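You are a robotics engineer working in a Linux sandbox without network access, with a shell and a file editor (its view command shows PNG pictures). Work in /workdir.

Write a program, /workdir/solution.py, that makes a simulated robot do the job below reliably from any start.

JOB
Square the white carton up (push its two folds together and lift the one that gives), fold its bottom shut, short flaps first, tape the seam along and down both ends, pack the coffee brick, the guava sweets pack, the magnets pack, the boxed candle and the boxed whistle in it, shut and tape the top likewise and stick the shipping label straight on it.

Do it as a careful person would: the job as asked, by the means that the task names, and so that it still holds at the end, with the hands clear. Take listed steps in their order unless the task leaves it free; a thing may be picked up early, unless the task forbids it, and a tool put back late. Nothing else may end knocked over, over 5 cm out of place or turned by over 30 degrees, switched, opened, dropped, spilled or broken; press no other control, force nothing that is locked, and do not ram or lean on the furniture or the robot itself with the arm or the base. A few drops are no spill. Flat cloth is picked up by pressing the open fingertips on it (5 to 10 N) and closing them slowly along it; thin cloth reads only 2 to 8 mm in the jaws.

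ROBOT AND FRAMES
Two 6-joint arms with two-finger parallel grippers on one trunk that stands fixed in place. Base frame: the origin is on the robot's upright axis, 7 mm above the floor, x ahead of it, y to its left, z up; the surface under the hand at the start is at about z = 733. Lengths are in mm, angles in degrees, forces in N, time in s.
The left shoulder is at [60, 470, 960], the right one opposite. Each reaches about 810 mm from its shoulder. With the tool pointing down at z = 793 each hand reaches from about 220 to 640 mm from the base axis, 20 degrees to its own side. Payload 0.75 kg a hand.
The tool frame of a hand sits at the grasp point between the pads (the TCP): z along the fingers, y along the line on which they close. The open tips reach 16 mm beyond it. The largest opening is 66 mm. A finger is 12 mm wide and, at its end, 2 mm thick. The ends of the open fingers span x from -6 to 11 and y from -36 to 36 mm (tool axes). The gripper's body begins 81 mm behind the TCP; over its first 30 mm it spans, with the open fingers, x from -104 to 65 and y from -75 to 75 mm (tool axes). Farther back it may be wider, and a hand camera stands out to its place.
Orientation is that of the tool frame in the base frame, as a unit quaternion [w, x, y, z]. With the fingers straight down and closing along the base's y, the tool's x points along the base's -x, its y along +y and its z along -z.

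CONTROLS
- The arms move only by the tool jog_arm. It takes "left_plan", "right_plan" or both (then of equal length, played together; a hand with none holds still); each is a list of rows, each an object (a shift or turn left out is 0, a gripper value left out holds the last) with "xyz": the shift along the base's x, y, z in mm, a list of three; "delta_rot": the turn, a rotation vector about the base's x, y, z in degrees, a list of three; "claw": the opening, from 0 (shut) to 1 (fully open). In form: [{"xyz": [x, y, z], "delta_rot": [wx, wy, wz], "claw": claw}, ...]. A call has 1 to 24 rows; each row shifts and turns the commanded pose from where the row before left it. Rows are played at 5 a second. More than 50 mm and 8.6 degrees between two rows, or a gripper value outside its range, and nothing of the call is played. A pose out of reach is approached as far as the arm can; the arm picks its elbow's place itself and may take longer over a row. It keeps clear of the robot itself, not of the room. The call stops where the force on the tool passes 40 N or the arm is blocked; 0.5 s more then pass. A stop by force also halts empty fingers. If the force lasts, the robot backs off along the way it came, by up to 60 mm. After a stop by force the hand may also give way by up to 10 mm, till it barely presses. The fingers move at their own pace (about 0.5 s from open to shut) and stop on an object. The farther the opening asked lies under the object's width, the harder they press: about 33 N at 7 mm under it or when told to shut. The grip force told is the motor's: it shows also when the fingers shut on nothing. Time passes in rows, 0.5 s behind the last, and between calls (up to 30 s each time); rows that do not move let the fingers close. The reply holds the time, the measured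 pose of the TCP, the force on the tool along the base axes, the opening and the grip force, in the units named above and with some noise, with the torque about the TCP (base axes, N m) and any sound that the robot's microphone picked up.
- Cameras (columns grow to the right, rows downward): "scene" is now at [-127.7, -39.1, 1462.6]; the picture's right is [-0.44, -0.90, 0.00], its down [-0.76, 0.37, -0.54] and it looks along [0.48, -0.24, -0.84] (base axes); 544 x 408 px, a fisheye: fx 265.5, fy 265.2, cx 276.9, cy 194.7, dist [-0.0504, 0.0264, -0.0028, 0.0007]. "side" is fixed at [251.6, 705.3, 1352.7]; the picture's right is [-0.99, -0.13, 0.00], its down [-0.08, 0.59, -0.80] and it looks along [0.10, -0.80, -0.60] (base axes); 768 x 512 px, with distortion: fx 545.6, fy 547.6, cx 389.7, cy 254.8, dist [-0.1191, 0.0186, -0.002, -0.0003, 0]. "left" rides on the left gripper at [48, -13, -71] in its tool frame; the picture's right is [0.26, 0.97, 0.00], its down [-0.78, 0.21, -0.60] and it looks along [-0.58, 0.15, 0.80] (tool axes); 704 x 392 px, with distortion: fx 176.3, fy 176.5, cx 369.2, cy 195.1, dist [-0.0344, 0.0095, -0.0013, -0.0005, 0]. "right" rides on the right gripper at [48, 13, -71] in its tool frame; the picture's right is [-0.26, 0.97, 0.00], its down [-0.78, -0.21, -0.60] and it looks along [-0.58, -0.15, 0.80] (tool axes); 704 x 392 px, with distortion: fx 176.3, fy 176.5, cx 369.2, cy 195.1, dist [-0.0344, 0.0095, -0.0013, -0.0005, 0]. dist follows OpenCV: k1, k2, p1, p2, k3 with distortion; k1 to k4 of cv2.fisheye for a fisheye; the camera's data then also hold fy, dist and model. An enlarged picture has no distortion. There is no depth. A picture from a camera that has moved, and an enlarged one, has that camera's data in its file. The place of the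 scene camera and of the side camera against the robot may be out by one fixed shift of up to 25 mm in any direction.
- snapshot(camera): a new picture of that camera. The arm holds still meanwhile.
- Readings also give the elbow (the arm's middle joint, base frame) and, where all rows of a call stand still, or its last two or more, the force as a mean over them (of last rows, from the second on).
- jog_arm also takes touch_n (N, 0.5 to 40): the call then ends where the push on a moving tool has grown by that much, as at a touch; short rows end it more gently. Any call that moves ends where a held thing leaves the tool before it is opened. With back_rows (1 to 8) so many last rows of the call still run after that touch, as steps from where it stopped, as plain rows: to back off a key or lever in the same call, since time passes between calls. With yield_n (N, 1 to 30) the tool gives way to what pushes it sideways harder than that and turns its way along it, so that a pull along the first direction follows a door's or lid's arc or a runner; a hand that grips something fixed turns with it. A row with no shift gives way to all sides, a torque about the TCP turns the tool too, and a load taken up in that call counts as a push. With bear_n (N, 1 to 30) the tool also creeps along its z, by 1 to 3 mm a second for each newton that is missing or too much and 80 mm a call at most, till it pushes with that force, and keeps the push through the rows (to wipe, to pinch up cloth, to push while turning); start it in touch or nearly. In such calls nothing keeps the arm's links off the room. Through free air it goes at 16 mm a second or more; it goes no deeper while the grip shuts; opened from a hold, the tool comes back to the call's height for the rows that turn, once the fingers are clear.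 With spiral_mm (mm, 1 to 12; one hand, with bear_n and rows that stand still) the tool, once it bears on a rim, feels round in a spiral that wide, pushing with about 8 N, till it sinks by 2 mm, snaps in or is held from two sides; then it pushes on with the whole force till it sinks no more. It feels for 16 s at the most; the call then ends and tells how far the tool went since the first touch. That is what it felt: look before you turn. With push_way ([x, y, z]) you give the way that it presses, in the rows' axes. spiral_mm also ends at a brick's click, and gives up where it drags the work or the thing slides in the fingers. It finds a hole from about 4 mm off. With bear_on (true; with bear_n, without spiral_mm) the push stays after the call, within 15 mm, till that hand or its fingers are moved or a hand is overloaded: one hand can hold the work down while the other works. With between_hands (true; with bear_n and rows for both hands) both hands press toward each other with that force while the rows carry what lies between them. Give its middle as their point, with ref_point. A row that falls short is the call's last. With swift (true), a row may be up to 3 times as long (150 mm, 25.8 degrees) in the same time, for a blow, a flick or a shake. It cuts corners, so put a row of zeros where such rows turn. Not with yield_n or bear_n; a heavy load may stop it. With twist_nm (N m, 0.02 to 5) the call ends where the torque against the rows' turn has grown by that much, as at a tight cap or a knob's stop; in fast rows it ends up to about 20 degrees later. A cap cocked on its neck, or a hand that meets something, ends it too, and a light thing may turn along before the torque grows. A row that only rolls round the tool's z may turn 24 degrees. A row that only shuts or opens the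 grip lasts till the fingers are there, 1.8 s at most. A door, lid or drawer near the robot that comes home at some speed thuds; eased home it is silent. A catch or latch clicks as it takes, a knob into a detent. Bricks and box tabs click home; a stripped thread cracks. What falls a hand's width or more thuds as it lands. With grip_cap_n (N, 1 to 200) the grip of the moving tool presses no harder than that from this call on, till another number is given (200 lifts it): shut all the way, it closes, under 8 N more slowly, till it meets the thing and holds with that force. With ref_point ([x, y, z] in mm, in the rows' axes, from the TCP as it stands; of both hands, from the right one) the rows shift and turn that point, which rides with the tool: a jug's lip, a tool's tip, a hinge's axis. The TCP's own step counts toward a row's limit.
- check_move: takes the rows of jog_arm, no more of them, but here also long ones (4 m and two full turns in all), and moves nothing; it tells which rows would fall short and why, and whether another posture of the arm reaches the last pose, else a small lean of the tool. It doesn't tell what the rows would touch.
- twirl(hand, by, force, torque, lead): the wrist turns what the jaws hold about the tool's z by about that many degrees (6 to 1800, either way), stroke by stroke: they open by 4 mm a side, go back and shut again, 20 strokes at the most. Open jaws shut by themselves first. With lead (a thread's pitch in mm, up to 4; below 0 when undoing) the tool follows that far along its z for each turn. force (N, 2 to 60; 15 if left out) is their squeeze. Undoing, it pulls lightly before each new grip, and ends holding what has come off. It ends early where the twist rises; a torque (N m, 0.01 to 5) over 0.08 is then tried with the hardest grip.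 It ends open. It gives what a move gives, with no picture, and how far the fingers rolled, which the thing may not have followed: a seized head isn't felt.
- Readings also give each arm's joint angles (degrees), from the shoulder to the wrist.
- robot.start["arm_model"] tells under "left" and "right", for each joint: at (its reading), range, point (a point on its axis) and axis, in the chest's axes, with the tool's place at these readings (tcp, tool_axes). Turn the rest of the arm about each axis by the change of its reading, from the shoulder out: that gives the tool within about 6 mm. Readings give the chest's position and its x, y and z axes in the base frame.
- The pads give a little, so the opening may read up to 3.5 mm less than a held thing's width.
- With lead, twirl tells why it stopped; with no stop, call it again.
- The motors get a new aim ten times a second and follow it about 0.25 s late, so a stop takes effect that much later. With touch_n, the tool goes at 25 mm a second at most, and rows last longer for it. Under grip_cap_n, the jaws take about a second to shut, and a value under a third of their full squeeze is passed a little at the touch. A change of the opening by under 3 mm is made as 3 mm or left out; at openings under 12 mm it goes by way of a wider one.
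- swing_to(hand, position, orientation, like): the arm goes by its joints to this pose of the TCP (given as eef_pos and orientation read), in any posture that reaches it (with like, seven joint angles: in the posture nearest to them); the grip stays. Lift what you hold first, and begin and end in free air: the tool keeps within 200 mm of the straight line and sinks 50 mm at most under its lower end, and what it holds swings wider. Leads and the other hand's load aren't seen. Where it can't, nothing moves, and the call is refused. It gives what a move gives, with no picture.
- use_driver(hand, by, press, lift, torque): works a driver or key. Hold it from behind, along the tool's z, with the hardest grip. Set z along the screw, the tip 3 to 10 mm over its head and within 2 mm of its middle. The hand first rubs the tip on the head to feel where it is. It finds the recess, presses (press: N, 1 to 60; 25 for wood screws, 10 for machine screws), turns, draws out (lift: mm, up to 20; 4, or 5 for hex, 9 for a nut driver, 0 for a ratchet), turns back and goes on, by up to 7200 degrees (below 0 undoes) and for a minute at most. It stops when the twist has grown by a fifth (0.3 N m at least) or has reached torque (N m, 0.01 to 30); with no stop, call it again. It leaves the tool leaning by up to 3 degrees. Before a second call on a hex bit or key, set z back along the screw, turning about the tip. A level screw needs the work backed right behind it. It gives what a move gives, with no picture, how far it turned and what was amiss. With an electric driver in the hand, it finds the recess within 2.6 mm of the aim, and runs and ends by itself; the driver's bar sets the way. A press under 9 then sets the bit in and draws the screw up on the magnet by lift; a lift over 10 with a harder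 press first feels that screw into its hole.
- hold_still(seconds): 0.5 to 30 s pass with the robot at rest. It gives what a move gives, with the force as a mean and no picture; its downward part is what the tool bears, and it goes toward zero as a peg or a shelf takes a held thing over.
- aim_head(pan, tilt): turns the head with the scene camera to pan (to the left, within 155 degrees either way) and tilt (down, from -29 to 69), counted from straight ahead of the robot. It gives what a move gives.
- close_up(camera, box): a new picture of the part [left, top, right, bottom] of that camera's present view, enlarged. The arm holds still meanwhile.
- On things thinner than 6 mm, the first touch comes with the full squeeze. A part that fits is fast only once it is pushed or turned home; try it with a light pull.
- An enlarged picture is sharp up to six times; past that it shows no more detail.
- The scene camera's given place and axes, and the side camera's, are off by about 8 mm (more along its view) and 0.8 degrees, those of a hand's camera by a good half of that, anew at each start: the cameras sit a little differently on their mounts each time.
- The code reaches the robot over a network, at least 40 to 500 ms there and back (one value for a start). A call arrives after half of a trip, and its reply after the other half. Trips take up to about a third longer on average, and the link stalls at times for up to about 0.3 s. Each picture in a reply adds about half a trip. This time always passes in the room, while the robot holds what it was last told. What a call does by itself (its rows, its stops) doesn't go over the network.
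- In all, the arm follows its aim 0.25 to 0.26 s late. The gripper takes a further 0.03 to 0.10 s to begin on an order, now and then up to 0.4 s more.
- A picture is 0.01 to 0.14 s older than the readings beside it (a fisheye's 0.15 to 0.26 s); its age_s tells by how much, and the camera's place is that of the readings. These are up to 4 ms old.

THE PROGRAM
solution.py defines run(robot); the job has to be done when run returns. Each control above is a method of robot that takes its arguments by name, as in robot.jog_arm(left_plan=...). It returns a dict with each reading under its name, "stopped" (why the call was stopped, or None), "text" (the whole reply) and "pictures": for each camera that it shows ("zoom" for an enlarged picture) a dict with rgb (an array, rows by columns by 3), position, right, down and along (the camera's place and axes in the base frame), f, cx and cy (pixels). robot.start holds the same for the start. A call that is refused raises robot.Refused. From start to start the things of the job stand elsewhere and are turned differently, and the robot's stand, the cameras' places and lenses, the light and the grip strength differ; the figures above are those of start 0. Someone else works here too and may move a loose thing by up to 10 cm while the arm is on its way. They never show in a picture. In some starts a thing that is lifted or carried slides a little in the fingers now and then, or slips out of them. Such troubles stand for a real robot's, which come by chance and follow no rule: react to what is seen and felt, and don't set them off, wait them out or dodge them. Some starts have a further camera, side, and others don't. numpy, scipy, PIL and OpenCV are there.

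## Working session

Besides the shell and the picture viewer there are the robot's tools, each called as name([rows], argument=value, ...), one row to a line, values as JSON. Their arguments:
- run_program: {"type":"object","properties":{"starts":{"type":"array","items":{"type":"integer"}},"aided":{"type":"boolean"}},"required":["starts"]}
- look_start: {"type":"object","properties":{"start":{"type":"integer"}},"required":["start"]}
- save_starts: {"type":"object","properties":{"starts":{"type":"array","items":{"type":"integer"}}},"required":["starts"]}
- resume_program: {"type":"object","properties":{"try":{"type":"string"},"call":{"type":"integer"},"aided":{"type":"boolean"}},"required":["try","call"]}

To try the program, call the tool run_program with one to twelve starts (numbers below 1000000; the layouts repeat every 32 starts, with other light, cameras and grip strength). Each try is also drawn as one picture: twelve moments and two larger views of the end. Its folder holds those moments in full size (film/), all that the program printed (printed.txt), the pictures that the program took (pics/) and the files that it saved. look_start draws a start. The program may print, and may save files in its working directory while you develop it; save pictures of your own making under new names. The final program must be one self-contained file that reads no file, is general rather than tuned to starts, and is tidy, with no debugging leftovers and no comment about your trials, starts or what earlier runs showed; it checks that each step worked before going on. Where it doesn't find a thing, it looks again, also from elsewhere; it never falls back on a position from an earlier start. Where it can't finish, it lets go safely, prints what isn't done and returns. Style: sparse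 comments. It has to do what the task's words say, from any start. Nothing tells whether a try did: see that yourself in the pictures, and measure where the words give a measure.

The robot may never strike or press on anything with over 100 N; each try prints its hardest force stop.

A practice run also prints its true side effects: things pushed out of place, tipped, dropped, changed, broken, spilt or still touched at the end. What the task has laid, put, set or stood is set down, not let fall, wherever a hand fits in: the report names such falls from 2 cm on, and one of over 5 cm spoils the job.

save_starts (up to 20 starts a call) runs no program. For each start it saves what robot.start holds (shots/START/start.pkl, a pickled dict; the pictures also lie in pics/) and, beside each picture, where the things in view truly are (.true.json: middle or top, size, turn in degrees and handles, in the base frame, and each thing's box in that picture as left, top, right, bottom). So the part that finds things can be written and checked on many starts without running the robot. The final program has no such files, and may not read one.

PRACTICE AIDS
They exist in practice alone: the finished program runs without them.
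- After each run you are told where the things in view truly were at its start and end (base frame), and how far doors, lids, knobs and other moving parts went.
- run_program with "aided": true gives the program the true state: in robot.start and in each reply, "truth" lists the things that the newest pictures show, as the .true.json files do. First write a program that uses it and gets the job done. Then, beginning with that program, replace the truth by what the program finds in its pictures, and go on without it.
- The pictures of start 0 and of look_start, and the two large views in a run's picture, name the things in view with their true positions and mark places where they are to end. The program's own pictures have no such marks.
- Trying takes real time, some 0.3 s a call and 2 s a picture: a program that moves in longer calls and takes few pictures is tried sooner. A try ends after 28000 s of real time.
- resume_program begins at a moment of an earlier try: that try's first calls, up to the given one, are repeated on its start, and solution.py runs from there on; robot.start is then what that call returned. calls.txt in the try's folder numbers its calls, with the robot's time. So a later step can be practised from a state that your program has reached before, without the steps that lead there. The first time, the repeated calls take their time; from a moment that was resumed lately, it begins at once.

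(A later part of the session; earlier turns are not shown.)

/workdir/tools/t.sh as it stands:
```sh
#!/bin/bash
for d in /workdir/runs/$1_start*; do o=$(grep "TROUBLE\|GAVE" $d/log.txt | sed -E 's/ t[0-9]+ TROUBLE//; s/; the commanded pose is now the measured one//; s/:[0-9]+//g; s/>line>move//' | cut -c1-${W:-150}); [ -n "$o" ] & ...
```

run_program(starts=[148,116,114,127,129,130,131,132,133,134,135,136], aided=true)

```text
start 148: the program ran to its end; ended at 1203 s after 602 calls; force stops 0; side effects: none; picture: runs/120_start148/film.png
truly, at the start (base frame, mm): white carton middle [378.0, 31.0, 746.0], turned -87.0 degrees; coffee brick middle [221.0, 313.0, 763.0], turned -93.0 degrees; white carton inside top [333.0, 28.0, 833.0], turned -87.0 degrees; guava sweets pack middle [391.0, 402.0, 760.0], turned 105.0 degrees; magnets pack middle [347.0, 297.0, 757.0], turned -7.0 degrees; boxed candle middle [566.0, 318.0, 764.0], turned -45.0 degrees; boxed whistle middle [580.0, 218.0, 762.0], turned -71.0 degrees; shipping label middle [600.0, -158.0, 820.0], turned -68.0 degrees; white carton left wall middle [376.0, 66.0, 753.0], turned to 2.0 degrees (shut 90.0, open 0.0); white carton front bottom flap middle [284.0, 26.0, 746.0], turned to 0.0 degrees (shut 90.0, open 0.0); white carton left bottom flap middle [286.0, 61.0, 753.0], turned to 0.0 degrees (shut 90.0, open 0.0); white carton back wall middle [387.0, -139.0, 756.0], turned to 178.0 degrees (shut 90.0, open 0.0); white carton back bottom flap middle [293.0, -144.0, 756.0], turned to 0.0 degrees (shut 90.0, open 0.0); white carton front top flap middle [472.0, 36.0, 746.0], turned to 0.0 degrees (shut 90.0, open 0.0); white carton left top flap middle [466.0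, 71.0, 753.0], turned to 0.0 degrees (shut 90.0, open 0.0); white carton back top flap middle [481.0, -134.0, 756.0], turned to 0.0 degrees (shut 90.0, open 0.0)
truly, at the end (base frame, mm): white carton middle [429.0, -16.0, 797.0], turned -70.0 degrees; coffee brick middle [366.0, 20.0, 770.0], turned 110.0 degrees; white carton inside top [348.0, -46.0, 752.0], turned -70.0 degrees; guava sweets pack middle [401.0, -90.0, 767.0], turned -70.0 degrees; magnets pack middle [364.0, 17.0, 800.0], turned -70.0 degrees; boxed candle middle [294.0, -8.0, 771.0], turned 110.0 degrees; boxed whistle middle [328.0, -98.0, 769.0], turned -65.0 degrees; shipping label middle [312.0, -61.0, 850.0], turned 20.0 degrees; red tape gun middle [494.0, -359.0, 774.0], turned -7.0 degrees
truly, parts that move: white carton left wall turns from 90 (shut) to 0 (open) degrees: 2 at the start, 2 to 96.9 on the way, 87.7 at the end; white carton front bottom flap turns from 90 (shut) to 0 (open) degrees: 0 at the start, -2.2 to 90.3 on the way, 90 at the end; white carton left bottom flap turns from 90 (shut) to 0 (open) degrees: 0 at the start, 0 to 94.3 on the way, 89.7 at the end; white carton back wall turns from 90 (shut) to 0 (open) degrees: 178 at the start, 83.1 to 178 on the way, 92.3 at the end; white carton back bottom flap turns from 90 (shut) to 0 (open) degrees: 0 at the start, -1 to 90.3 on the way, 90 at the end; white carton front top flap turns from 90 (shut) to 0 (open) degrees: 0 at the start, -0.8 to 90.3 on the way, 90.2 at the end; white carton left top flap turns from 90 (shut) to 0 (open) degrees: 0 at the start, -0.9 to 93.8 on the way, 90 at the end; white carton back top flap turns from 90 (shut) to 0 (open) degrees: 0 at the start, -0.9 to 90.3 on the way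, 90.2 at the end

start 116: the program ran to its end; ended at 1248 s after 597 calls; force stops 0; side effects: none; picture: runs/120_start116/film.png
truly, at the start (base frame, mm): white carton middle [378.0, 31.0, 735.0], turned -87.0 degrees; coffee brick middle [221.0, 313.0, 751.0], turned -93.0 degrees; white carton inside top [333.0, 28.0, 822.0], turned -87.0 degrees; guava sweets pack middle [391.0, 402.0, 748.0], turned 105.0 degrees; magnets pack middle [347.0, 297.0, 745.0], turned -7.0 degrees; boxed candle middle [566.0, 318.0, 752.0], turned -45.0 degrees; boxed whistle middle [580.0, 218.0, 750.0], turned -71.0 degrees; shipping label middle [600.0, -158.0, 808.0], turned -68.0 degrees; white carton back bottom flap middle [293.0, -144.0, 745.0], turned to 0.0 degrees (shut 90.0, open 0.0); white carton front bottom flap middle [284.0, 26.0, 735.0], turned to 0.0 degrees (shut 90.0, open 0.0); white carton left bottom flap middle [286.0, 61.0, 742.0], turned to 0.0 degrees (shut 90.0, open 0.0); white carton back wall middle [387.0, -139.0, 745.0], turned to 178.0 degrees (shut 90.0, open 0.0); white carton left wall middle [376.0, 66.0, 742.0], turned to 2.0 degrees (shut 90.0, open 0.0); white carton back top flap middle [481.0, -134.0, 745.0], turned to 0.0 degrees (shut 90.0, open 0.0); white carton front top flap middle [472.0, 36.0, 735.0], turned to 0.0 degrees (shut 90.0, open 0.0); white carton left top flap middle [466.0, 71.0, 742.0], turned to 0.0 degrees (shut 90.0, open 0.0)
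truly, at the end (base frame, mm): white carton middle [430.0, -44.0, 786.0], turned -68.0 degrees; coffee brick middle [364.0, -15.0, 758.0], turned -65.0 degrees; white carton inside top [350.0, -77.0, 741.0], turned -68.0 degrees; guava sweets pack middle [404.0, -119.0, 755.0], turned -68.0 degrees; boxed candle middle [297.0, -43.0, 759.0], turned 112.0 degrees; boxed whistle middle [331.0, -127.0, 757.0], turned -63.0 degrees; shipping label middle [317.0, -96.0, 838.0], turned 22.0 degrees; red tape gun middle [491.0, -359.0, 762.0], turned -6.0 degrees; white carton right top flap middle [379.0, -154.0, 832.0], turned to 90.0 degrees (shut 90.0, open 0.0); white carton right wall middle [397.0, -193.0, 786.0], turned to 87.7 degrees (shut 90.0, open 0.0)
truly, parts that move: white carton back bottom flap turns from 90 (shut) to 0 (open) degrees: 0 at the start, -1 to 90.3 on the way, 90 at the end; white carton front bottom flap turns from 90 (shut) to 0 (open) degrees: 0 at the start, -2.4 to 90.3 on the way, 90 at the end; white carton left bottom flap turns from 90 (shut) to 0 (open) degrees: 0 at the start, 0 to 94.8 on the way, 89.7 at the end; white carton back wall turns from 90 (shut) to 0 (open) degrees: 178 at the start, 84.9 to 178 on the way, 92.3 at the end; white carton left wall turns from 90 (shut) to 0 (open) degrees: 2 at the start, 2 to 95.1 on the way, 87.7 at the end; white carton back top flap turns from 90 (shut) to 0 (open) degrees: 0 at the start, -1 to 90.3 on the way, 90.3 at the end; white carton front top flap turns from 90 (shut) to 0 (open) degrees: 0 at the start, -2.4 to 90.3 on the way, 90.2 at the end; white carton left top flap turns from 90 (shut) to 0 (open) degrees: 0 at the start, -1.1 to 93.8 on the way, 90 at the end

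start 114: the program ran to its end; ended at 1175 s after 587 calls; force stops 0; side effects: none; picture: runs/120_start114/film.png
truly, at the start (base frame, mm): white carton middle [383.0, 28.0, 738.0], turned -105.0 degrees; coffee brick middle [281.0, 229.0, 754.0], turned -75.0 degrees; white carton inside top [339.0, 40.0, 825.0], turned -105.0 degrees; guava sweets pack middle [390.0, 253.0, 751.0], turned -36.0 degrees; magnets pack middle [561.0, 367.0, 748.0], turned -166.0 degrees; boxed candle middle [491.0, 234.0, 755.0], turned 93.0 degrees; boxed whistle middle [606.0, 98.0, 753.0], turned -35.0 degrees; shipping label middle [595.0, -158.0, 812.0], turned -94.0 degrees; white carton back wall middle [339.0, -136.0, 748.0], turned to 178.0 degrees (shut 90.0, open 0.0); white carton back bottom flap middle [248.0, -112.0, 748.0], turned to 0.0 degrees (shut 90.0, open 0.0); white carton left wall middle [392.0, 62.0, 745.0], turned to 2.0 degrees (shut 90.0, open 0.0); white carton front bottom flap middle [292.0, 52.0, 738.0], turned to 0.0 degrees (shut 90.0, open 0.0); white carton right wall middle [330.0, -170.0, 741.0], turned to 2.0 degrees (shut 90.0, open 0.0); white carton back top flap middle [429.0, -160.0, 748.0], turned to 0.0 degrees (shut 90.0, open 0.0); white carton left bottom flap middle [305.0, 85.0, 745.0], turned to 0.0 degrees (shut 90.0, open 0.0); white carton front top flap middle [473.0, 4.0, 738.0], turned to 0.0 degrees (shut 90.0, open 0.0)
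truly, at the end (base frame, mm): white carton middle [422.0, 39.0, 789.0], turned -74.0 degrees; coffee brick middle [356.0, 78.0, 761.0], turned 106.0 degrees; white carton inside top [338.0, 15.0, 744.0], turned -74.0 degrees; guava sweets pack middle [389.0, -29.0, 758.0], turned 107.0 degrees; magnets pack middle [358.0, 75.0, 791.0], turned -74.0 degrees; boxed candle middle [290.0, 58.0, 762.0], turned -74.0 degrees; boxed whistle middle [316.0, -36.0, 760.0], turned -73.0 degrees; shipping label middle [304.0, 0.0, 841.0], turned 16.0 degrees; red tape gun middle [496.0, -441.0, 765.0], turned -3.0 degrees
truly, parts that move: white carton back wall turns from 90 (shut) to 0 (open) degrees: 178 at the start, 82.3 to 178 on the way, 92.2 at the end; white carton back bottom flap turns from 90 (shut) to 0 (open) degrees: 0 at the start, -1.4 to 90.3 on the way, 90 at the end; white carton left wall turns from 90 (shut) to 0 (open) degrees: 2 at the start, 2 to 97.7 on the way, 87.8 at the end; white carton front bottom flap turns from 90 (shut) to 0 (open) degrees: 0 at the start, -2.4 to 90.3 on the way, 90 at the end; white carton right wall turns from 90 (shut) to 0 (open) degrees: 2 at the start, 2 to 97.7 on the way, 87.8 at the end; white carton back top flap turns from 90 (shut) to 0 (open) degrees: 0 at the start, -0.3 to 90.3 on the way, 90.2 at the end; white carton left bottom flap turns from 90 (shut) to 0 (open) degrees: 0 at the start, 0 to 95.1 on the way, 89.7 at the end; white carton front top flap turns from 90 (shut) to 0 (open) degrees: 0 at the start, -2.1 to 90.3 on the way, 90.1 at the end

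start 127: the program ran to its end; ended at 1433 s after 702 calls; force stops 0; side effects: none; picture: runs/120_start127/film.png
truly, at the start (base frame, mm): white carton middle [374.0, -89.0, 736.0], turned -62.0 degrees; coffee brick middle [293.0, 126.0, 752.0], turned -81.0 degrees; white carton inside top [335.0, -109.0, 822.0], turned -62.0 degrees; guava sweets pack middle [381.0, 139.0, 749.0], turned -95.0 degrees; magnets pack middle [508.0, 183.0, 746.0], turned -61.0 degrees; boxed candle middle [478.0, 265.0, 753.0], turned 178.0 degrees; boxed whistle middle [550.0, 21.0, 751.0], turned -78.0 degrees; shipping label middle [667.0, -286.0, 809.0], turned -69.0 degrees; white carton left top flap middle [438.0, -16.0, 743.0], turned to 0.0 degrees (shut 90.0, open 0.0); white carton left wall middle [358.0, -57.0, 743.0], turned to 2.0 degrees (shut 90.0, open 0.0); white carton left bottom flap middle [278.0, -99.0, 743.0], turned to 0.0 degrees (shut 90.0, open 0.0); white carton front bottom flap middle [291.0, -132.0, 736.0], turned to 0.0 degrees (shut 90.0, open 0.0); white carton front top flap middle [458.0, -45.0, 736.0], turned to 0.0 degrees (shut 90.0, open 0.0); white carton back bottom flap middle [370.0, -283.0, 745.0], turned to 0.0 degrees (shut 90.0, open 0.0); white carton back wall middle [453.0, -239.0, 745.0], turned to 178.0 degrees (shut 90.0, open 0.0); white carton back top flap middle [536.0, -196.0, 745.0], turned to 0.0 degrees (shut 90.0, open 0.0)
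truly, at the end (base frame, mm): white carton middle [434.0, -56.0, 786.0], turned -71.0 degrees; coffee brick middle [369.0, -19.0, 759.0], turned 108.0 degrees; white carton inside top [352.0, -83.0, 742.0], turned -71.0 degrees; guava sweets pack middle [405.0, -127.0, 756.0], turned -71.0 degrees; magnets pack middle [368.0, -23.0, 789.0], turned 109.0 degrees; boxed candle middle [301.0, -45.0, 760.0], turned 109.0 degrees; boxed whistle middle [333.0, -135.0, 758.0], turned -63.0 degrees; shipping label middle [313.0, -98.0, 839.0], turned 19.0 degrees; red tape gun middle [493.0, -518.0, 763.0], turned 10.0 degrees; white carton right top flap middle [376.0, -161.0, 833.0], turned to 89.9 degrees (shut 90.0, open 0.0); white carton right wall middle [392.0, -202.0, 786.0], turned to 87.9 degrees (shut 90.0, open 0.0)
truly, parts that move: white carton left top flap turns from 90 (shut) to 0 (open) degrees: 0 at the start, 0 to 95.2 on the way, 89.9 at the end; white carton left wall turns from 90 (shut) to 0 (open) degrees: 2 at the start, 2 to 96.4 on the way, 87.9 at the end; white carton left bottom flap turns from 90 (shut) to 0 (open) degrees: 0 at the start, 0 to 95.5 on the way, 89.7 at the end; white carton front bottom flap turns from 90 (shut) to 0 (open) degrees: 0 at the start, -2.3 to 90.3 on the way, 90 at the end; white carton front top flap turns from 90 (shut) to 0 (open) degrees: 0 at the start, -2.9 to 90.3 on the way, 90.1 at the end; white carton back bottom flap turns from 90 (shut) to 0 (open) degrees: 0 at the start, -1 to 90.3 on the way, 90 at the end; white carton back wall turns from 90 (shut) to 0 (open) degrees: 178 at the start, 83.6 to 178 on the way, 92.1 at the end; white carton back top flap turns from 90 (shut) to 0 (open)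 degrees: 0 at the start, -0.4 to 90.3 on the way, 90.2 at the end

start 129: the program ran to its end; ended at 1470 s after 682 calls; force stops 0; side effects: none; picture: runs/120_start129/film.png
truly, at the start (base frame, mm): white carton middle [433.0, -6.0, 736.0], turned -100.0 degrees; coffee brick middle [365.0, 309.0, 752.0], turned -56.0 degrees; white carton inside top [389.0, 1.0, 823.0], turned -100.0 degrees; guava sweets pack middle [524.0, 326.0, 749.0], turned 149.0 degrees; magnets pack middle [521.0, 165.0, 746.0], turned 177.0 degrees; boxed candle middle [633.0, 270.0, 753.0], turned 73.0 degrees; boxed whistle middle [641.0, 83.0, 751.0], turned -138.0 degrees; shipping label middle [708.0, -240.0, 809.0], turned -105.0 degrees; white carton back bottom flap middle [311.0, -158.0, 746.0], turned to 0.0 degrees (shut 90.0, open 0.0); white carton left bottom flap middle [350.0, 43.0, 743.0], turned to 0.0 degrees (shut 90.0, open 0.0); white carton front bottom flap middle [340.0, 9.0, 736.0], turned to 0.0 degrees (shut 90.0, open 0.0); white carton right bottom flap middle [309.0, -193.0, 739.0], turned to -0.0 degrees (shut 90.0, open 0.0); white carton left wall middle [438.0, 28.0, 743.0], turned to 2.0 degrees (shut 90.0, open 0.0); white carton back wall middle [404.0, -174.0, 746.0], turned to 178.0 degrees (shut 90.0, open 0.0); white carton right wall middle [398.0, -209.0, 739.0], turned to 2.0 degrees (shut 90.0, open 0.0); white carton left top flap middle [527.0, 13.0, 743.0], turned to 0.0 degrees (shut 90.0, open 0.0)
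truly, at the end (base frame, mm): white carton middle [451.0, -30.0, 787.0], turned -79.0 degrees; coffee brick middle [389.0, 12.0, 759.0], turned -80.0 degrees; white carton inside top [366.0, -46.0, 742.0], turned -79.0 degrees; guava sweets pack middle [413.0, -95.0, 756.0], turned -80.0 degrees; magnets pack middle [400.0, 14.0, 789.0], turned -78.0 degrees; boxed candle middle [312.0, -10.0, 760.0], turned -80.0 degrees; boxed whistle middle [341.0, -96.0, 758.0], turned -73.0 degrees; shipping label middle [333.0, -56.0, 839.0], turned 11.0 degrees; red tape gun middle [471.0, -387.0, 763.0], turned 13.0 degrees
truly, parts that move: white carton back bottom flap turns from 90 (shut) to 0 (open) degrees: 0 at the start, -1.1 to 90.3 on the way, 90 at the end; white carton left bottom flap turns from 90 (shut) to 0 (open) degrees: 0 at the start, 0 to 95.2 on the way, 89.7 at the end; white carton front bottom flap turns from 90 (shut) to 0 (open) degrees: 0 at the start, -1.9 to 90.3 on the way, 90 at the end; white carton right bottom flap turns from 90 (shut) to 0 (open) degrees: -0 at the start, -0 to 123.6 on the way, 89.7 at the end; white carton left wall turns from 90 (shut) to 0 (open) degrees: 2 at the start, 2 to 96.8 on the way, 88.2 at the end; white carton back wall turns from 90 (shut) to 0 (open) degrees: 178 at the start, 83.2 to 178 on the way, 91.8 at the end; white carton right wall turns from 90 (shut) to 0 (open) degrees: 2 at the start, 2 to 96.8 on the way, 88.2 at the end; white carton left top flap turns from 90 (shut) to 0 (open) degrees: 0 at the start, 0 to 91.1 on the way, 90 at the end

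start 130: the program ran to its end; ended at 1083 s after 573 calls; force stops 0; side effects: none; picture: runs/120_start130/film.png
truly, at the start (base frame, mm): white carton middle [453.0, -2.0, 750.0], turned -112.0 degrees; coffee brick middle [497.0, 361.0, 766.0], turned -21.0 degrees; white carton inside top [412.0, 15.0, 837.0], turned -112.0 degrees; guava sweets pack middle [556.0, 197.0, 763.0], turned -33.0 degrees; magnets pack middle [701.0, 251.0, 760.0], turned 147.0 degrees; boxed candle middle [618.0, -65.0, 767.0], turned -140.0 degrees; boxed whistle middle [673.0, 162.0, 765.0], turned -53.0 degrees; shipping label middle [642.0, -284.0, 824.0], turned -108.0 degrees; white carton back bottom flap middle [303.0, -125.0, 760.0], turned to 0.0 degrees (shut 90.0, open 0.0); white carton back wall middle [390.0, -160.0, 760.0], turned to 178.0 degrees (shut 90.0, open 0.0); white carton front bottom flap middle [366.0, 33.0, 750.0], turned to 0.0 degrees (shut 90.0, open 0.0); white carton left bottom flap middle [383.0, 64.0, 757.0], turned to 0.0 degrees (shut 90.0, open 0.0); white carton left wall middle [466.0, 31.0, 757.0], turned to 2.0 degrees (shut 90.0, open 0.0); white carton back top flap middle [478.0, -194.0, 760.0], turned to 0.0 degrees (shut 90.0, open 0.0); white carton front top flap middle [540.0, -37.0, 750.0], turned to 0.0 degrees (shut 90.0, open 0.0); white carton left top flap middle [550.0, -3.0, 757.0], turned to 0.0 degrees (shut 90.0, open 0.0)
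truly, at the end (base frame, mm): white carton middle [493.0, 60.0, 801.0], turned -85.0 degrees; coffee brick middle [434.0, 107.0, 774.0], turned -86.0 degrees; white carton inside top [407.0, 52.0, 756.0], turned -85.0 degrees; guava sweets pack middle [444.0, -3.0, 771.0], turned -84.0 degrees; magnets pack middle [701.0, 251.0, 760.0], turned 147.0 degrees; boxed candle middle [365.0, 100.0, 775.0], turned -85.0 degrees; boxed whistle middle [673.0, 162.0, 765.0], turned -53.0 degrees; shipping label middle [642.0, -284.0, 824.0], turned -108.0 degrees; white carton left top flap middle [396.0, 170.0, 891.0], turned to 0.0 degrees (shut 90.0, open 0.0); red tape gun middle [494.0, -465.0, 777.0], turned 9.0 degrees
truly, parts that move: white carton back bottom flap turns from 90 (shut) to 0 (open) degrees: 0 at the start, -1 to 90.3 on the way, 90.1 at the end; white carton back wall turns from 90 (shut) to 0 (open) degrees: 178 at the start, 82.2 to 178 on the way, 92.2 at the end; white carton front bottom flap turns from 90 (shut) to 0 (open) degrees: 0 at the start, -2.2 to 90.3 on the way, 90.1 at the end; white carton left bottom flap turns from 90 (shut) to 0 (open) degrees: 0 at the start, 0 to 94.1 on the way, 89.9 at the end; white carton left wall turns from 90 (shut) to 0 (open) degrees: 2 at the start, 2 to 97.8 on the way, 87.8 at the end; white carton back top flap turns from 90 (shut) to 0 (open) degrees: 0 at the start, 0 to 3 on the way, 1.3 at the end; white carton front top flap turns from 90 (shut) to 0 (open) degrees: 0 at the start, -0.9 to 0.5 on the way, 0.5 at the end; white carton left top flap turns from 90 (shut) to 0 (open) degrees: 0 at the start, 0 to 0 on the way, 0 at the end
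Failed('the boxed whistle is not to be seen')

start 131: the program ran to its end; ended at 1387 s after 741 calls; force stops 1, the hardest at 40 N; side effects: none; picture: runs/120_start131/film.png
truly, at the start (base frame, mm): white carton middle [312.0, -6.0, 740.0], turned -63.0 degrees; coffee brick middle [263.0, 264.0, 757.0], turned -90.0 degrees; white carton inside top [272.0, -26.0, 827.0], turned -63.0 degrees; guava sweets pack middle [381.0, 252.0, 754.0], turned 37.0 degrees; magnets pack middle [495.0, 36.0, 751.0], turned -13.0 degrees; boxed candle middle [575.0, 271.0, 758.0], turned -36.0 degrees; boxed whistle middle [605.0, 118.0, 756.0], turned 179.0 degrees; shipping label middle [620.0, -257.0, 814.0], turned -81.0 degrees; white carton back wall middle [388.0, -158.0, 750.0], turned to 178.0 degrees (shut 90.0, open 0.0); white carton back bottom flap middle [305.0, -200.0, 750.0], turned to 0.0 degrees (shut 90.0, open 0.0); white carton back top flap middle [472.0, -115.0, 750.0], turned to 0.0 degrees (shut 90.0, open 0.0); white carton left wall middle [296.0, 25.0, 747.0], turned to 2.0 degrees (shut 90.0, open 0.0); white carton front bottom flap middle [228.0, -48.0, 740.0], turned to 0.0 degrees (shut 90.0, open 0.0); white carton front top flap middle [396.0, 36.0, 740.0], turned to 0.0 degrees (shut 90.0, open 0.0); white carton left bottom flap middle [216.0, -15.0, 747.0], turned to 0.0 degrees (shut 90.0, open 0.0); white carton left top flap middle [376.0, 66.0, 747.0], turned to 0.0 degrees (shut 90.0, open 0.0)
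truly, at the end (base frame, mm): white carton middle [430.0, 45.0, 791.0], turned -69.0 degrees; coffee brick middle [359.0, 77.0, 764.0], turned 110.0 degrees; white carton inside top [349.0, 15.0, 746.0], turned -69.0 degrees; guava sweets pack middle [406.0, -29.0, 761.0], turned 107.0 degrees; magnets pack middle [362.0, 77.0, 794.0], turned 109.0 degrees; boxed candle middle [296.0, 53.0, 765.0], turned 110.0 degrees; boxed whistle middle [329.0, -32.0, 763.0], turned 116.0 degrees; shipping label middle [315.0, -3.0, 844.0], turned 19.0 degrees; red tape gun middle [370.0, -375.0, 768.0], turned 8.0 degrees
truly, parts that move: white carton back wall turns from 90 (shut) to 0 (open) degrees: 178 at the start, 82.1 to 178 on the way, 91.3 at the end; white carton back bottom flap turns from 90 (shut) to 0 (open) degrees: 0 at the start, -1.3 to 90.3 on the way, 90 at the end; white carton back top flap turns from 90 (shut) to 0 (open) degrees: 0 at the start, -0.5 to 90.3 on the way, 90.2 at the end; white carton left wall turns from 90 (shut) to 0 (open) degrees: 2 at the start, 2 to 97.9 on the way, 88.7 at the end; white carton front bottom flap turns from 90 (shut) to 0 (open) degrees: 0 at the start, -1.9 to 90.3 on the way, 90 at the end; white carton front top flap turns from 90 (shut) to 0 (open) degrees: 0 at the start, -2.5 to 90.3 on the way, 90.2 at the end; white carton left bottom flap turns from 90 (shut) to 0 (open) degrees: 0 at the start, 0 to 93.9 on the way, 89.7 at the end; white carton left top flap turns from 90 (shut) to 0 (open) degrees: 0 at the start, -0.5 to 94.3 on the way, 90 at the end

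start 132: the program ran to its end; ended at 562 s after 312 calls; force stops 8, the hardest at 44 N; side effects: order gun is still touched; order carton front bottom is still touched; picture: runs/120_start132/film.png
truly, at the start (base frame, mm): white carton middle [412.0, 122.0, 732.0], turned -87.0 degrees; coffee brick middle [292.0, 342.0, 748.0], turned -87.0 degrees; white carton inside top [368.0, 120.0, 819.0], turned -87.0 degrees; guava sweets pack middle [397.0, 394.0, 745.0], turned 153.0 degrees; magnets pack middle [502.0, 347.0, 742.0], turned 97.0 degrees; boxed candle middle [602.0, 362.0, 749.0], turned 78.0 degrees; boxed whistle middle [617.0, 106.0, 747.0], turned 170.0 degrees; shipping label middle [637.0, -93.0, 805.0], turned -87.0 degrees; white carton back bottom flap middle [326.0, -52.0, 742.0], turned to 0.0 degrees (shut 90.0, open 0.0); white carton front bottom flap middle [319.0, 118.0, 732.0], turned to 0.0 degrees (shut 90.0, open 0.0); white carton back wall middle [420.0, -48.0, 742.0], turned to 178.0 degrees (shut 90.0, open 0.0); white carton left bottom flap middle [321.0, 153.0, 739.0], turned to 0.0 degrees (shut 90.0, open 0.0); white carton left wall middle [411.0, 157.0, 739.0], turned to 2.0 degrees (shut 90.0, open 0.0); white carton back top flap middle [514.0, -43.0, 742.0], turned to 0.0 degrees (shut 90.0, open 0.0); white carton front top flap middle [506.0, 126.0, 732.0], turned to 0.0 degrees (shut 90.0, open 0.0); white carton left top flap middle [501.0, 161.0, 739.0], turned to 0.0 degrees (shut 90.0, open 0.0)
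truly, at the end (base frame, mm): white carton middle [347.0, -140.0, 864.0], turned -65.0 degrees; coffee brick middle [292.0, 342.0, 748.0], turned -87.0 degrees; white carton inside top [424.0, -103.0, 910.0], turned -65.0 degrees; guava sweets pack middle [397.0, 394.0, 745.0], turned 153.0 degrees; magnets pack middle [502.0, 347.0, 742.0], turned 97.0 degrees; boxed candle middle [602.0, 362.0, 749.0], turned 78.0 degrees; boxed whistle middle [617.0, 106.0, 747.0], turned 170.0 degrees; shipping label middle [637.0, -93.0, 805.0], turned -87.0 degrees; red tape gun middle [488.0, -285.0, 917.0], turned 10.0 degrees; white carton right wall middle [478.0, -216.0, 866.0], turned to 87.7 degrees (shut 90.0, open 0.0); white carton right bottom flap middle [461.0, -177.0, 912.0], turned to 90.0 degrees (shut 90.0, open 0.0); white carton front bottom flap middle [385.0, -122.0, 915.0], turned to 90.2 degrees (shut 90.0, open 0.0); white carton front top flap middle [337.0, -144.0, 772.0], turned to -15.5 degrees (shut 90.0, open 0.0); white carton back bottom flap middle [467.0, -91.0, 917.0], turned to 90.1 degrees (shut 90.0, open 0.0); white carton back wall middle [506.0, -72.0, 867.0], turned to 92.3 degrees (shut 90.0, open 0.0); white carton back top flap middle [507.0, -72.0, 773.0], turned to 0.3 degrees (shut 90.0, open 0.0)
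truly, parts that move: white carton back bottom flap turns from 90 (shut) to 0 (open) degrees: 0 at the start, -1 to 90.3 on the way, 90.1 at the end; white carton front bottom flap turns from 90 (shut) to 0 (open) degrees: 0 at the start, -1.8 to 90.3 on the way, 90.2 at the end; white carton back wall turns from 90 (shut) to 0 (open) degrees: 178 at the start, 84 to 178 on the way, 92.3 at the end; white carton left bottom flap turns from 90 (shut) to 0 (open) degrees: 0 at the start, 0 to 94.8 on the way, 90 at the end; white carton left wall turns from 90 (shut) to 0 (open) degrees: 2 at the start, 2 to 96 on the way, 87.7 at the end; white carton back top flap turns from 90 (shut) to 0 (open) degrees: 0 at the start, 0 to 10.2 on the way, 0.3 at the end; white carton front top flap turns from 90 (shut) to 0 (open) degrees: 0 at the start, -15.6 to 1.1 on the way, -15.5 at the end; white carton left top flap turns from 90 (shut) to 0 (open) degrees: 0 at the start, 0 to 0 on the way, 0 at the end
Failed('a move was stopped in row 17 (right hand): the force on the tool passed

start 133: the program ran to its end; ended at 1263 s after 621 calls; force stops 0; side effects: none; picture: runs/120_start133/film.png
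truly, at the start (base frame, mm): coffee brick middle [257.0, 254.0, 757.0], turned -72.0 degrees; white carton inside top [389.0, 87.0, 828.0], turned -104.0 degrees; guava sweets pack middle [354.0, 299.0, 754.0], turned -85.0 degrees; magnets pack middle [448.0, 320.0, 751.0], turned 92.0 degrees; boxed candle middle [555.0, 293.0, 758.0], turned -5.0 degrees; boxed whistle middle [655.0, 120.0, 756.0], turned 178.0 degrees; shipping label middle [657.0, -150.0, 815.0], turned -63.0 degrees; white carton back bottom flap middle [301.0, -67.0, 751.0], turned to 0.0 degrees (shut 90.0, open 0.0); white carton right bottom flap middle [297.0, -102.0, 744.0], turned to -0.0 degrees (shut 90.0, open 0.0); white carton back wall middle [392.0, -89.0, 751.0], turned to 178.0 degrees (shut 90.0, open 0.0); white carton left bottom flap middle [353.0, 131.0, 748.0], turned to 0.0 degrees (shut 90.0, open 0.0); white carton right wall middle [384.0, -123.0, 744.0], turned to 2.0 degrees (shut 90.0, open 0.0); white carton front bottom flap middle [341.0, 98.0, 741.0], turned to 0.0 degrees (shut 90.0, open 0.0); white carton left wall middle [441.0, 110.0, 748.0], turned to 2.0 degrees (shut 90.0, open 0.0); white carton back top flap middle [484.0, -111.0, 751.0], turned to 0.0 degrees (shut 90.0, open 0.0); white carton right top flap middle [472.0, -144.0, 744.0], turned to -0.0 degrees (shut 90.0, open 0.0)
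truly, at the end (base frame, mm): white carton middle [439.0, -45.0, 792.0], turned -65.0 degrees; coffee brick middle [368.0, -19.0, 765.0], turned 115.0 degrees; white carton inside top [361.0, -81.0, 747.0], turned -65.0 degrees; guava sweets pack middle [416.0, -117.0, 762.0], turned -66.0 degrees; magnets pack middle [369.0, -18.0, 795.0], turned -64.0 degrees; boxed candle middle [304.0, -50.0, 766.0], turned -65.0 degrees; boxed whistle middle [348.0, -136.0, 764.0], turned 124.0 degrees; shipping label middle [324.0, -99.0, 844.0], turned 24.0 degrees; red tape gun middle [522.0, -414.0, 768.0], turned 18.0 degrees; white carton right top flap middle [393.0, -156.0, 839.0], turned to 89.9 degrees (shut 90.0, open 0.0); white carton right wall middle [413.0, -195.0, 792.0], turned to 87.7 degrees (shut 90.0, open 0.0)
truly, parts that move: white carton back bottom flap turns from 90 (shut) to 0 (open) degrees: 0 at the start, -1.4 to 90.3 on the way, 90 at the end; white carton right bottom flap turns from 90 (shut) to 0 (open) degrees: -0 at the start, -0 to 120.9 on the way, 89.7 at the end; white carton back wall turns from 90 (shut) to 0 (open) degrees: 178 at the start, 87.5 to 178 on the way, 92.3 at the end; white carton left bottom flap turns from 90 (shut) to 0 (open) degrees: 0 at the start, 0 to 90.8 on the way, 89.7 at the end; white carton right wall turns from 90 (shut) to 0 (open) degrees: 2 at the start, 2 to 92.5 on the way, 87.7 at the end; white carton front bottom flap turns from 90 (shut) to 0 (open) degrees: 0 at the start, -3 to 90.3 on the way, 90 at the end; white carton left wall turns from 90 (shut) to 0 (open) degrees: 2 at the start, 2 to 92.5 on the way, 87.7 at the end; white carton back top flap turns from 90 (shut) to 0 (open)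 degrees: 0 at the start, 0 to 90.2 on the way, 90.2 at the end

start 134: the program ran to its end; ended at 1360 s after 734 calls; force stops 0; side effects: none; picture: runs/120_start134/film.png
truly, at the start (base frame, mm): white carton middle [367.0, -22.0, 739.0], turned -102.0 degrees; coffee brick middle [280.0, 219.0, 755.0], turned -96.0 degrees; white carton inside top [324.0, -12.0, 826.0], turned -102.0 degrees; guava sweets pack middle [403.0, 204.0, 752.0], turned -138.0 degrees; magnets pack middle [595.0, -43.0, 749.0], turned 10.0 degrees; boxed candle middle [577.0, 147.0, 756.0], turned 48.0 degrees; boxed whistle middle [560.0, -132.0, 754.0], turned -111.0 degrees; shipping label middle [513.0, -284.0, 812.0], turned -119.0 degrees; white carton back wall middle [331.0, -188.0, 749.0], turned to 178.0 degrees (shut 90.0, open 0.0); white carton back bottom flap middle [239.0, -168.0, 749.0], turned to 0.0 degrees (shut 90.0, open 0.0); white carton back top flap middle [422.0, -208.0, 749.0], turned to 0.0 degrees (shut 90.0, open 0.0); white carton right top flap middle [411.0, -242.0, 742.0], turned to -0.0 degrees (shut 90.0, open 0.0); white carton left bottom flap middle [287.0, 32.0, 746.0], turned to 0.0 degrees (shut 90.0, open 0.0); white carton left wall middle [375.0, 12.0, 746.0], turned to 2.0 degrees (shut 90.0, open 0.0); white carton front bottom flap middle [276.0, -2.0, 739.0], turned to 0.0 degrees (shut 90.0, open 0.0); white carton front top flap middle [459.0, -42.0, 739.0], turned to 0.0 degrees (shut 90.0, open 0.0)
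truly, at the end (base frame, mm): white carton middle [429.0, 38.0, 790.0], turned -76.0 degrees; coffee brick middle [365.0, 80.0, 762.0], turned 104.0 degrees; white carton inside top [345.0, 17.0, 745.0], turned -76.0 degrees; guava sweets pack middle [393.0, -30.0, 759.0], turned -77.0 degrees; magnets pack middle [366.0, 75.0, 792.0], turned 105.0 degrees; boxed candle middle [297.0, 58.0, 763.0], turned -77.0 degrees; boxed whistle middle [322.0, -35.0, 761.0], turned -71.0 degrees; shipping label middle [309.0, 4.0, 842.0], turned 14.0 degrees; red tape gun middle [415.0, -507.0, 766.0], turned -12.0 degrees
truly, parts that move: white carton back wall turns from 90 (shut) to 0 (open) degrees: 178 at the start, 82.4 to 178 on the way, 92.3 at the end; white carton back bottom flap turns from 90 (shut) to 0 (open) degrees: 0 at the start, -1 to 90.3 on the way, 90 at the end; white carton back top flap turns from 90 (shut) to 0 (open) degrees: 0 at the start, -0.3 to 90.3 on the way, 90.2 at the end; white carton right top flap turns from 90 (shut) to 0 (open) degrees: -0 at the start, -3.3 to 121.7 on the way, 89.9 at the end; white carton left bottom flap turns from 90 (shut) to 0 (open) degrees: 0 at the start, 0 to 93.7 on the way, 89.7 at the end; white carton left wall turns from 90 (shut) to 0 (open) degrees: 2 at the start, 2 to 97.6 on the way, 87.7 at the end; white carton front bottom flap turns from 90 (shut) to 0 (open) degrees: 0 at the start, -1.7 to 90.3 on the way, 90 at the end; white carton front top flap turns from 90 (shut) to 0 (open) degrees: 0 at the start, -1.4 to 90.3 on the way, 90.2 at the end

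start 135: the program ran to its end; ended at 1530 s after 722 calls; force stops 0; side effects: none; picture: runs/120_start135/film.png
truly, at the start (base frame, mm): white carton middle [378.0, -9.0, 733.0], turned -107.0 degrees; coffee brick middle [476.0, 196.0, 749.0], turned 130.0 degrees; white carton inside top [336.0, 4.0, 820.0], turned -107.0 degrees; guava sweets pack middle [369.0, 275.0, 746.0], turned 95.0 degrees; magnets pack middle [520.0, 314.0, 743.0], turned -114.0 degrees; boxed candle middle [644.0, 247.0, 750.0], turned 12.0 degrees; boxed whistle middle [601.0, 32.0, 748.0], turned 16.0 degrees; shipping label middle [532.0, -239.0, 807.0], turned -97.0 degrees; white carton back top flap middle [417.0, -200.0, 743.0], turned to 0.0 degrees (shut 90.0, open 0.0); white carton back wall middle [328.0, -171.0, 743.0], turned to 178.0 degrees (shut 90.0, open 0.0); white carton front top flap middle [468.0, -37.0, 733.0], turned to 0.0 degrees (shut 90.0, open 0.0); white carton back bottom flap middle [238.0, -143.0, 743.0], turned to 0.0 degrees (shut 90.0, open 0.0); white carton left top flap middle [475.0, -3.0, 740.0], turned to 0.0 degrees (shut 90.0, open 0.0); label feeder middle [557.0, -242.0, 769.0], turned -97.0 degrees; white carton left wall middle [389.0, 24.0, 740.0], turned to 2.0 degrees (shut 90.0, open 0.0); white carton front bottom flap middle [289.0, 19.0, 733.0], turned to 0.0 degrees (shut 90.0, open 0.0)
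truly, at the end (base frame, mm): white carton middle [426.0, 2.0, 784.0], turned -75.0 degrees; coffee brick middle [353.0, 46.0, 757.0], turned -75.0 degrees; white carton inside top [342.0, -20.0, 739.0], turned -75.0 degrees; guava sweets pack middle [389.0, -62.0, 754.0], turned 107.0 degrees; magnets pack middle [358.0, 46.0, 787.0], turned 105.0 degrees; boxed candle middle [283.0, 15.0, 758.0], turned 112.0 degrees; boxed whistle middle [315.0, -62.0, 755.0], turned 114.0 degrees; shipping label middle [304.0, -33.0, 836.0], turned 15.0 degrees; red tape gun middle [332.0, -432.0, 760.0], turned -10.0 degrees
truly, parts that move: white carton back top flap turns from 90 (shut) to 0 (open) degrees: 0 at the start, -0.4 to 90.3 on the way, 90.2 at the end; white carton back wall turns from 90 (shut) to 0 (open) degrees: 178 at the start, 81.8 to 178 on the way, 91.9 at the end; white carton front top flap turns from 90 (shut) to 0 (open) degrees: 0 at the start, -1.2 to 90.3 on the way, 90.2 at the end; white carton back bottom flap turns from 90 (shut) to 0 (open) degrees: 0 at the start, -1.3 to 90.3 on the way, 90 at the end; white carton left top flap turns from 90 (shut) to 0 (open) degrees: 0 at the start, -0.1 to 94.3 on the way, 89.9 at the end; white carton left wall turns from 90 (shut) to 0 (open) degrees: 2 at the start, 2 to 98.2 on the way, 88.1 at the end; white carton front bottom flap turns from 90 (shut) to 0 (open) degrees: 0 at the start, -2.3 to 90.3 on the way, 90 at the end; white carton left bottom flap turns from 90 (shut) to 0 (open) degrees: 0 at the start, 0 to 93.2 on the way, 89.7 at the end

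start 136: the program ran to its end; ended at 1894 s after 882 calls; force stops 3, the hardest at 45 N; side effects: boxed candle was let fall 2 cm into its place; picture: runs/120_start136/film.png
truly, at the start (base frame, mm): white carton middle [383.0, -89.0, 734.0], turned -113.0 degrees; coffee brick middle [373.0, 130.0, 750.0], turned 120.0 degrees; white carton inside top [342.0, -72.0, 821.0], turned -113.0 degrees; guava sweets pack middle [550.0, 207.0, 747.0], turned -16.0 degrees; magnets pack middle [652.0, -105.0, 744.0], turned 58.0 degrees; boxed candle middle [672.0, 167.0, 751.0], turned 29.0 degrees; boxed whistle middle [554.0, 35.0, 749.0], turned 74.0 degrees; shipping label middle [616.0, -365.0, 808.0], turned -108.0 degrees; white carton back wall middle [318.0, -246.0, 744.0], turned to 178.0 degrees (shut 90.0, open 0.0); white carton left bottom flap middle [314.0, -22.0, 741.0], turned to 0.0 degrees (shut 90.0, open 0.0); white carton back top flap middle [405.0, -282.0, 744.0], turned to 0.0 degrees (shut 90.0, open 0.0); white carton left wall middle [397.0, -56.0, 741.0], turned to 2.0 degrees (shut 90.0, open 0.0); white carton back bottom flap middle [231.0, -210.0, 744.0], turned to 0.0 degrees (shut 90.0, open 0.0); white carton front bottom flap middle [297.0, -53.0, 734.0], turned to 0.0 degrees (shut 90.0, open 0.0); white carton front top flap middle [470.0, -125.0, 734.0], turned to 0.0 degrees (shut 90.0, open 0.0); white carton left top flap middle [480.0, -91.0, 741.0], turned to 0.0 degrees (shut 90.0, open 0.0)
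truly, at the end (base frame, mm): white carton middle [485.0, -49.0, 785.0], turned -72.0 degrees; coffee brick middle [417.0, -14.0, 757.0], turned -73.0 degrees; white carton inside top [403.0, -76.0, 740.0], turned -72.0 degrees; guava sweets pack middle [459.0, -120.0, 754.0], turned 108.0 degrees; magnets pack middle [426.0, -15.0, 787.0], turned 108.0 degrees; boxed candle middle [350.0, -44.0, 758.0], turned 108.0 degrees; boxed whistle middle [384.0, -126.0, 756.0], turned 112.0 degrees; shipping label middle [367.0, -90.0, 837.0], turned 19.0 degrees; red tape gun middle [382.0, -511.0, 761.0], turned -9.0 degrees
truly, parts that move: white carton back wall turns from 90 (shut) to 0 (open) degrees: 178 at the start, 81.9 to 178 on the way, 91.8 at the end; white carton left bottom flap turns from 90 (shut) to 0 (open) degrees: 0 at the start, 0 to 96.7 on the way, 89.7 at the end; white carton back top flap turns from 90 (shut) to 0 (open) degrees: 0 at the start, -0.9 to 90.3 on the way, 90.3 at the end; white carton left wall turns from 90 (shut) to 0 (open) degrees: 2 at the start, 2 to 98.1 on the way, 88.2 at the end; white carton back bottom flap turns from 90 (shut) to 0 (open) degrees: 0 at the start, -0.3 to 90.3 on the way, 90 at the end; white carton front bottom flap turns from 90 (shut) to 0 (open) degrees: 0 at the start, -2 to 90.3 on the way, 90 at the end; white carton front top flap turns from 90 (shut) to 0 (open) degrees: 0 at the start, -3.7 to 90.3 on the way, 90.2 at the end; white carton left top flap turns from 90 (shut) to 0 (open) degrees: 0 at the start, 0 to 90.8 on the way, 90 at the end
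```

```bash
cd /workdir && W=200 tools/t.sh 120
```

```text
== 127
142 the carton did not come square open_carton>square_up
== 129
316 a move was stopped in row 5 (left hand): the held thing left the tool fill>pack_one>pick
== 130
343 the guava sweets pack is not to be seen fill>pack_one>pick>see_thing
420 the boxed whistle is not to be seen fill>pack_one>move_aside>pick>see_thing
446 the boxed whistle is not to be seen fill>pack_one>move_aside>pick>see_thing
472 the boxed whistle is not to be seen fill>pack_one>move_aside>pick>see_thing
498 the boxed whistle is not to be seen fill>pack_one>move_aside>pick>see_thing
524 the boxed whistle is not to be seen fill>pack_one>move_aside>pick>see_thing
550 the boxed whistle is not to be seen fill>pack_one>move_aside>pick>see_thing
573 t1083 GAVE UP Failed('the boxed whistle is not to be seen') main>attempt>attempt>fill>pack_one>move_aside>pick>see_thing
== 131
301 a move was stopped in row 2 (right hand): the force on the tool passed its limit at 40 N (the readings are from after the stop) tape_seam>return_gun>move
558 a move was stopped in row 10 (right hand): the held thing left the tool tape_seam>lay_tape>roll
== 132
231 a move was stopped in row 15 (right hand): the force on the tool passed its limit at 44 N (the readings are from after the stop) tape_seam>return_gun
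245 a move was stopped in row 16 (right hand): the force on the tool passed its limit at 41 N (the readings are from after the stop) tape_seam>return_gun
256 a move was stopped in row 16 (right hand): the force on the tool passed its limit at 40 N (the readings are from after the stop) tape_seam>return_gun
267 a move was stopped in row 16 (right hand): the force on the tool passed its limit at 41 N (the readings are from after the stop) tape_seam>return_gun
278 a move was stopped in row 17 (right hand): the force on the tool passed its limit at 40 N (the readings are from after the stop) tape_seam>return_gun
289 a move was stopped in row 16 (right hand): the force on the tool passed its limit at 42 N (the readings are from after the stop) tape_seam>return_gun
300 a move was stopped in row 17 (right hand): the force on the tool passed its limit at 41 N (the readings are from after the stop) tape_seam>return_gun
312 t562 GAVE UP Failed('a move was stopped in row 17 (right hand): the force on the tool passed its limit at 41 N (the readings are from after the stop); the commande main>attempt>attempt>tape_seam>r
== 135
520 a move was stopped in row 7 (left hand): the arm was blocked shut_flaps>fold_flaps>sweep>move
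== 136
155 a move was stopped in row 6 (right hand): the force on the tool passed its limit at 40 N (the readings are from after the stop) open_carton>bring>slide_carton>press_and_slide>move
178 a move was stopped in row 3 (right hand): the force on the tool passed its limit at 40 N (the readings are from after the stop) open_carton>bring>slide_carton>press_and_slide>move
220 the carton did not come square open_carton>square_up
493 a move was stopped in row 6 (left hand): the held thing left the tool fill>pack_one>pick
636 a move was stopped in row 5 (left hand): the held thing left the tool fill>pack_one>pick
799 a move was stopped in row 2 (right hand): the force on the tool passed its limit at 45 N (the readings are from after the stop) tape_seam>return_gun>move
```

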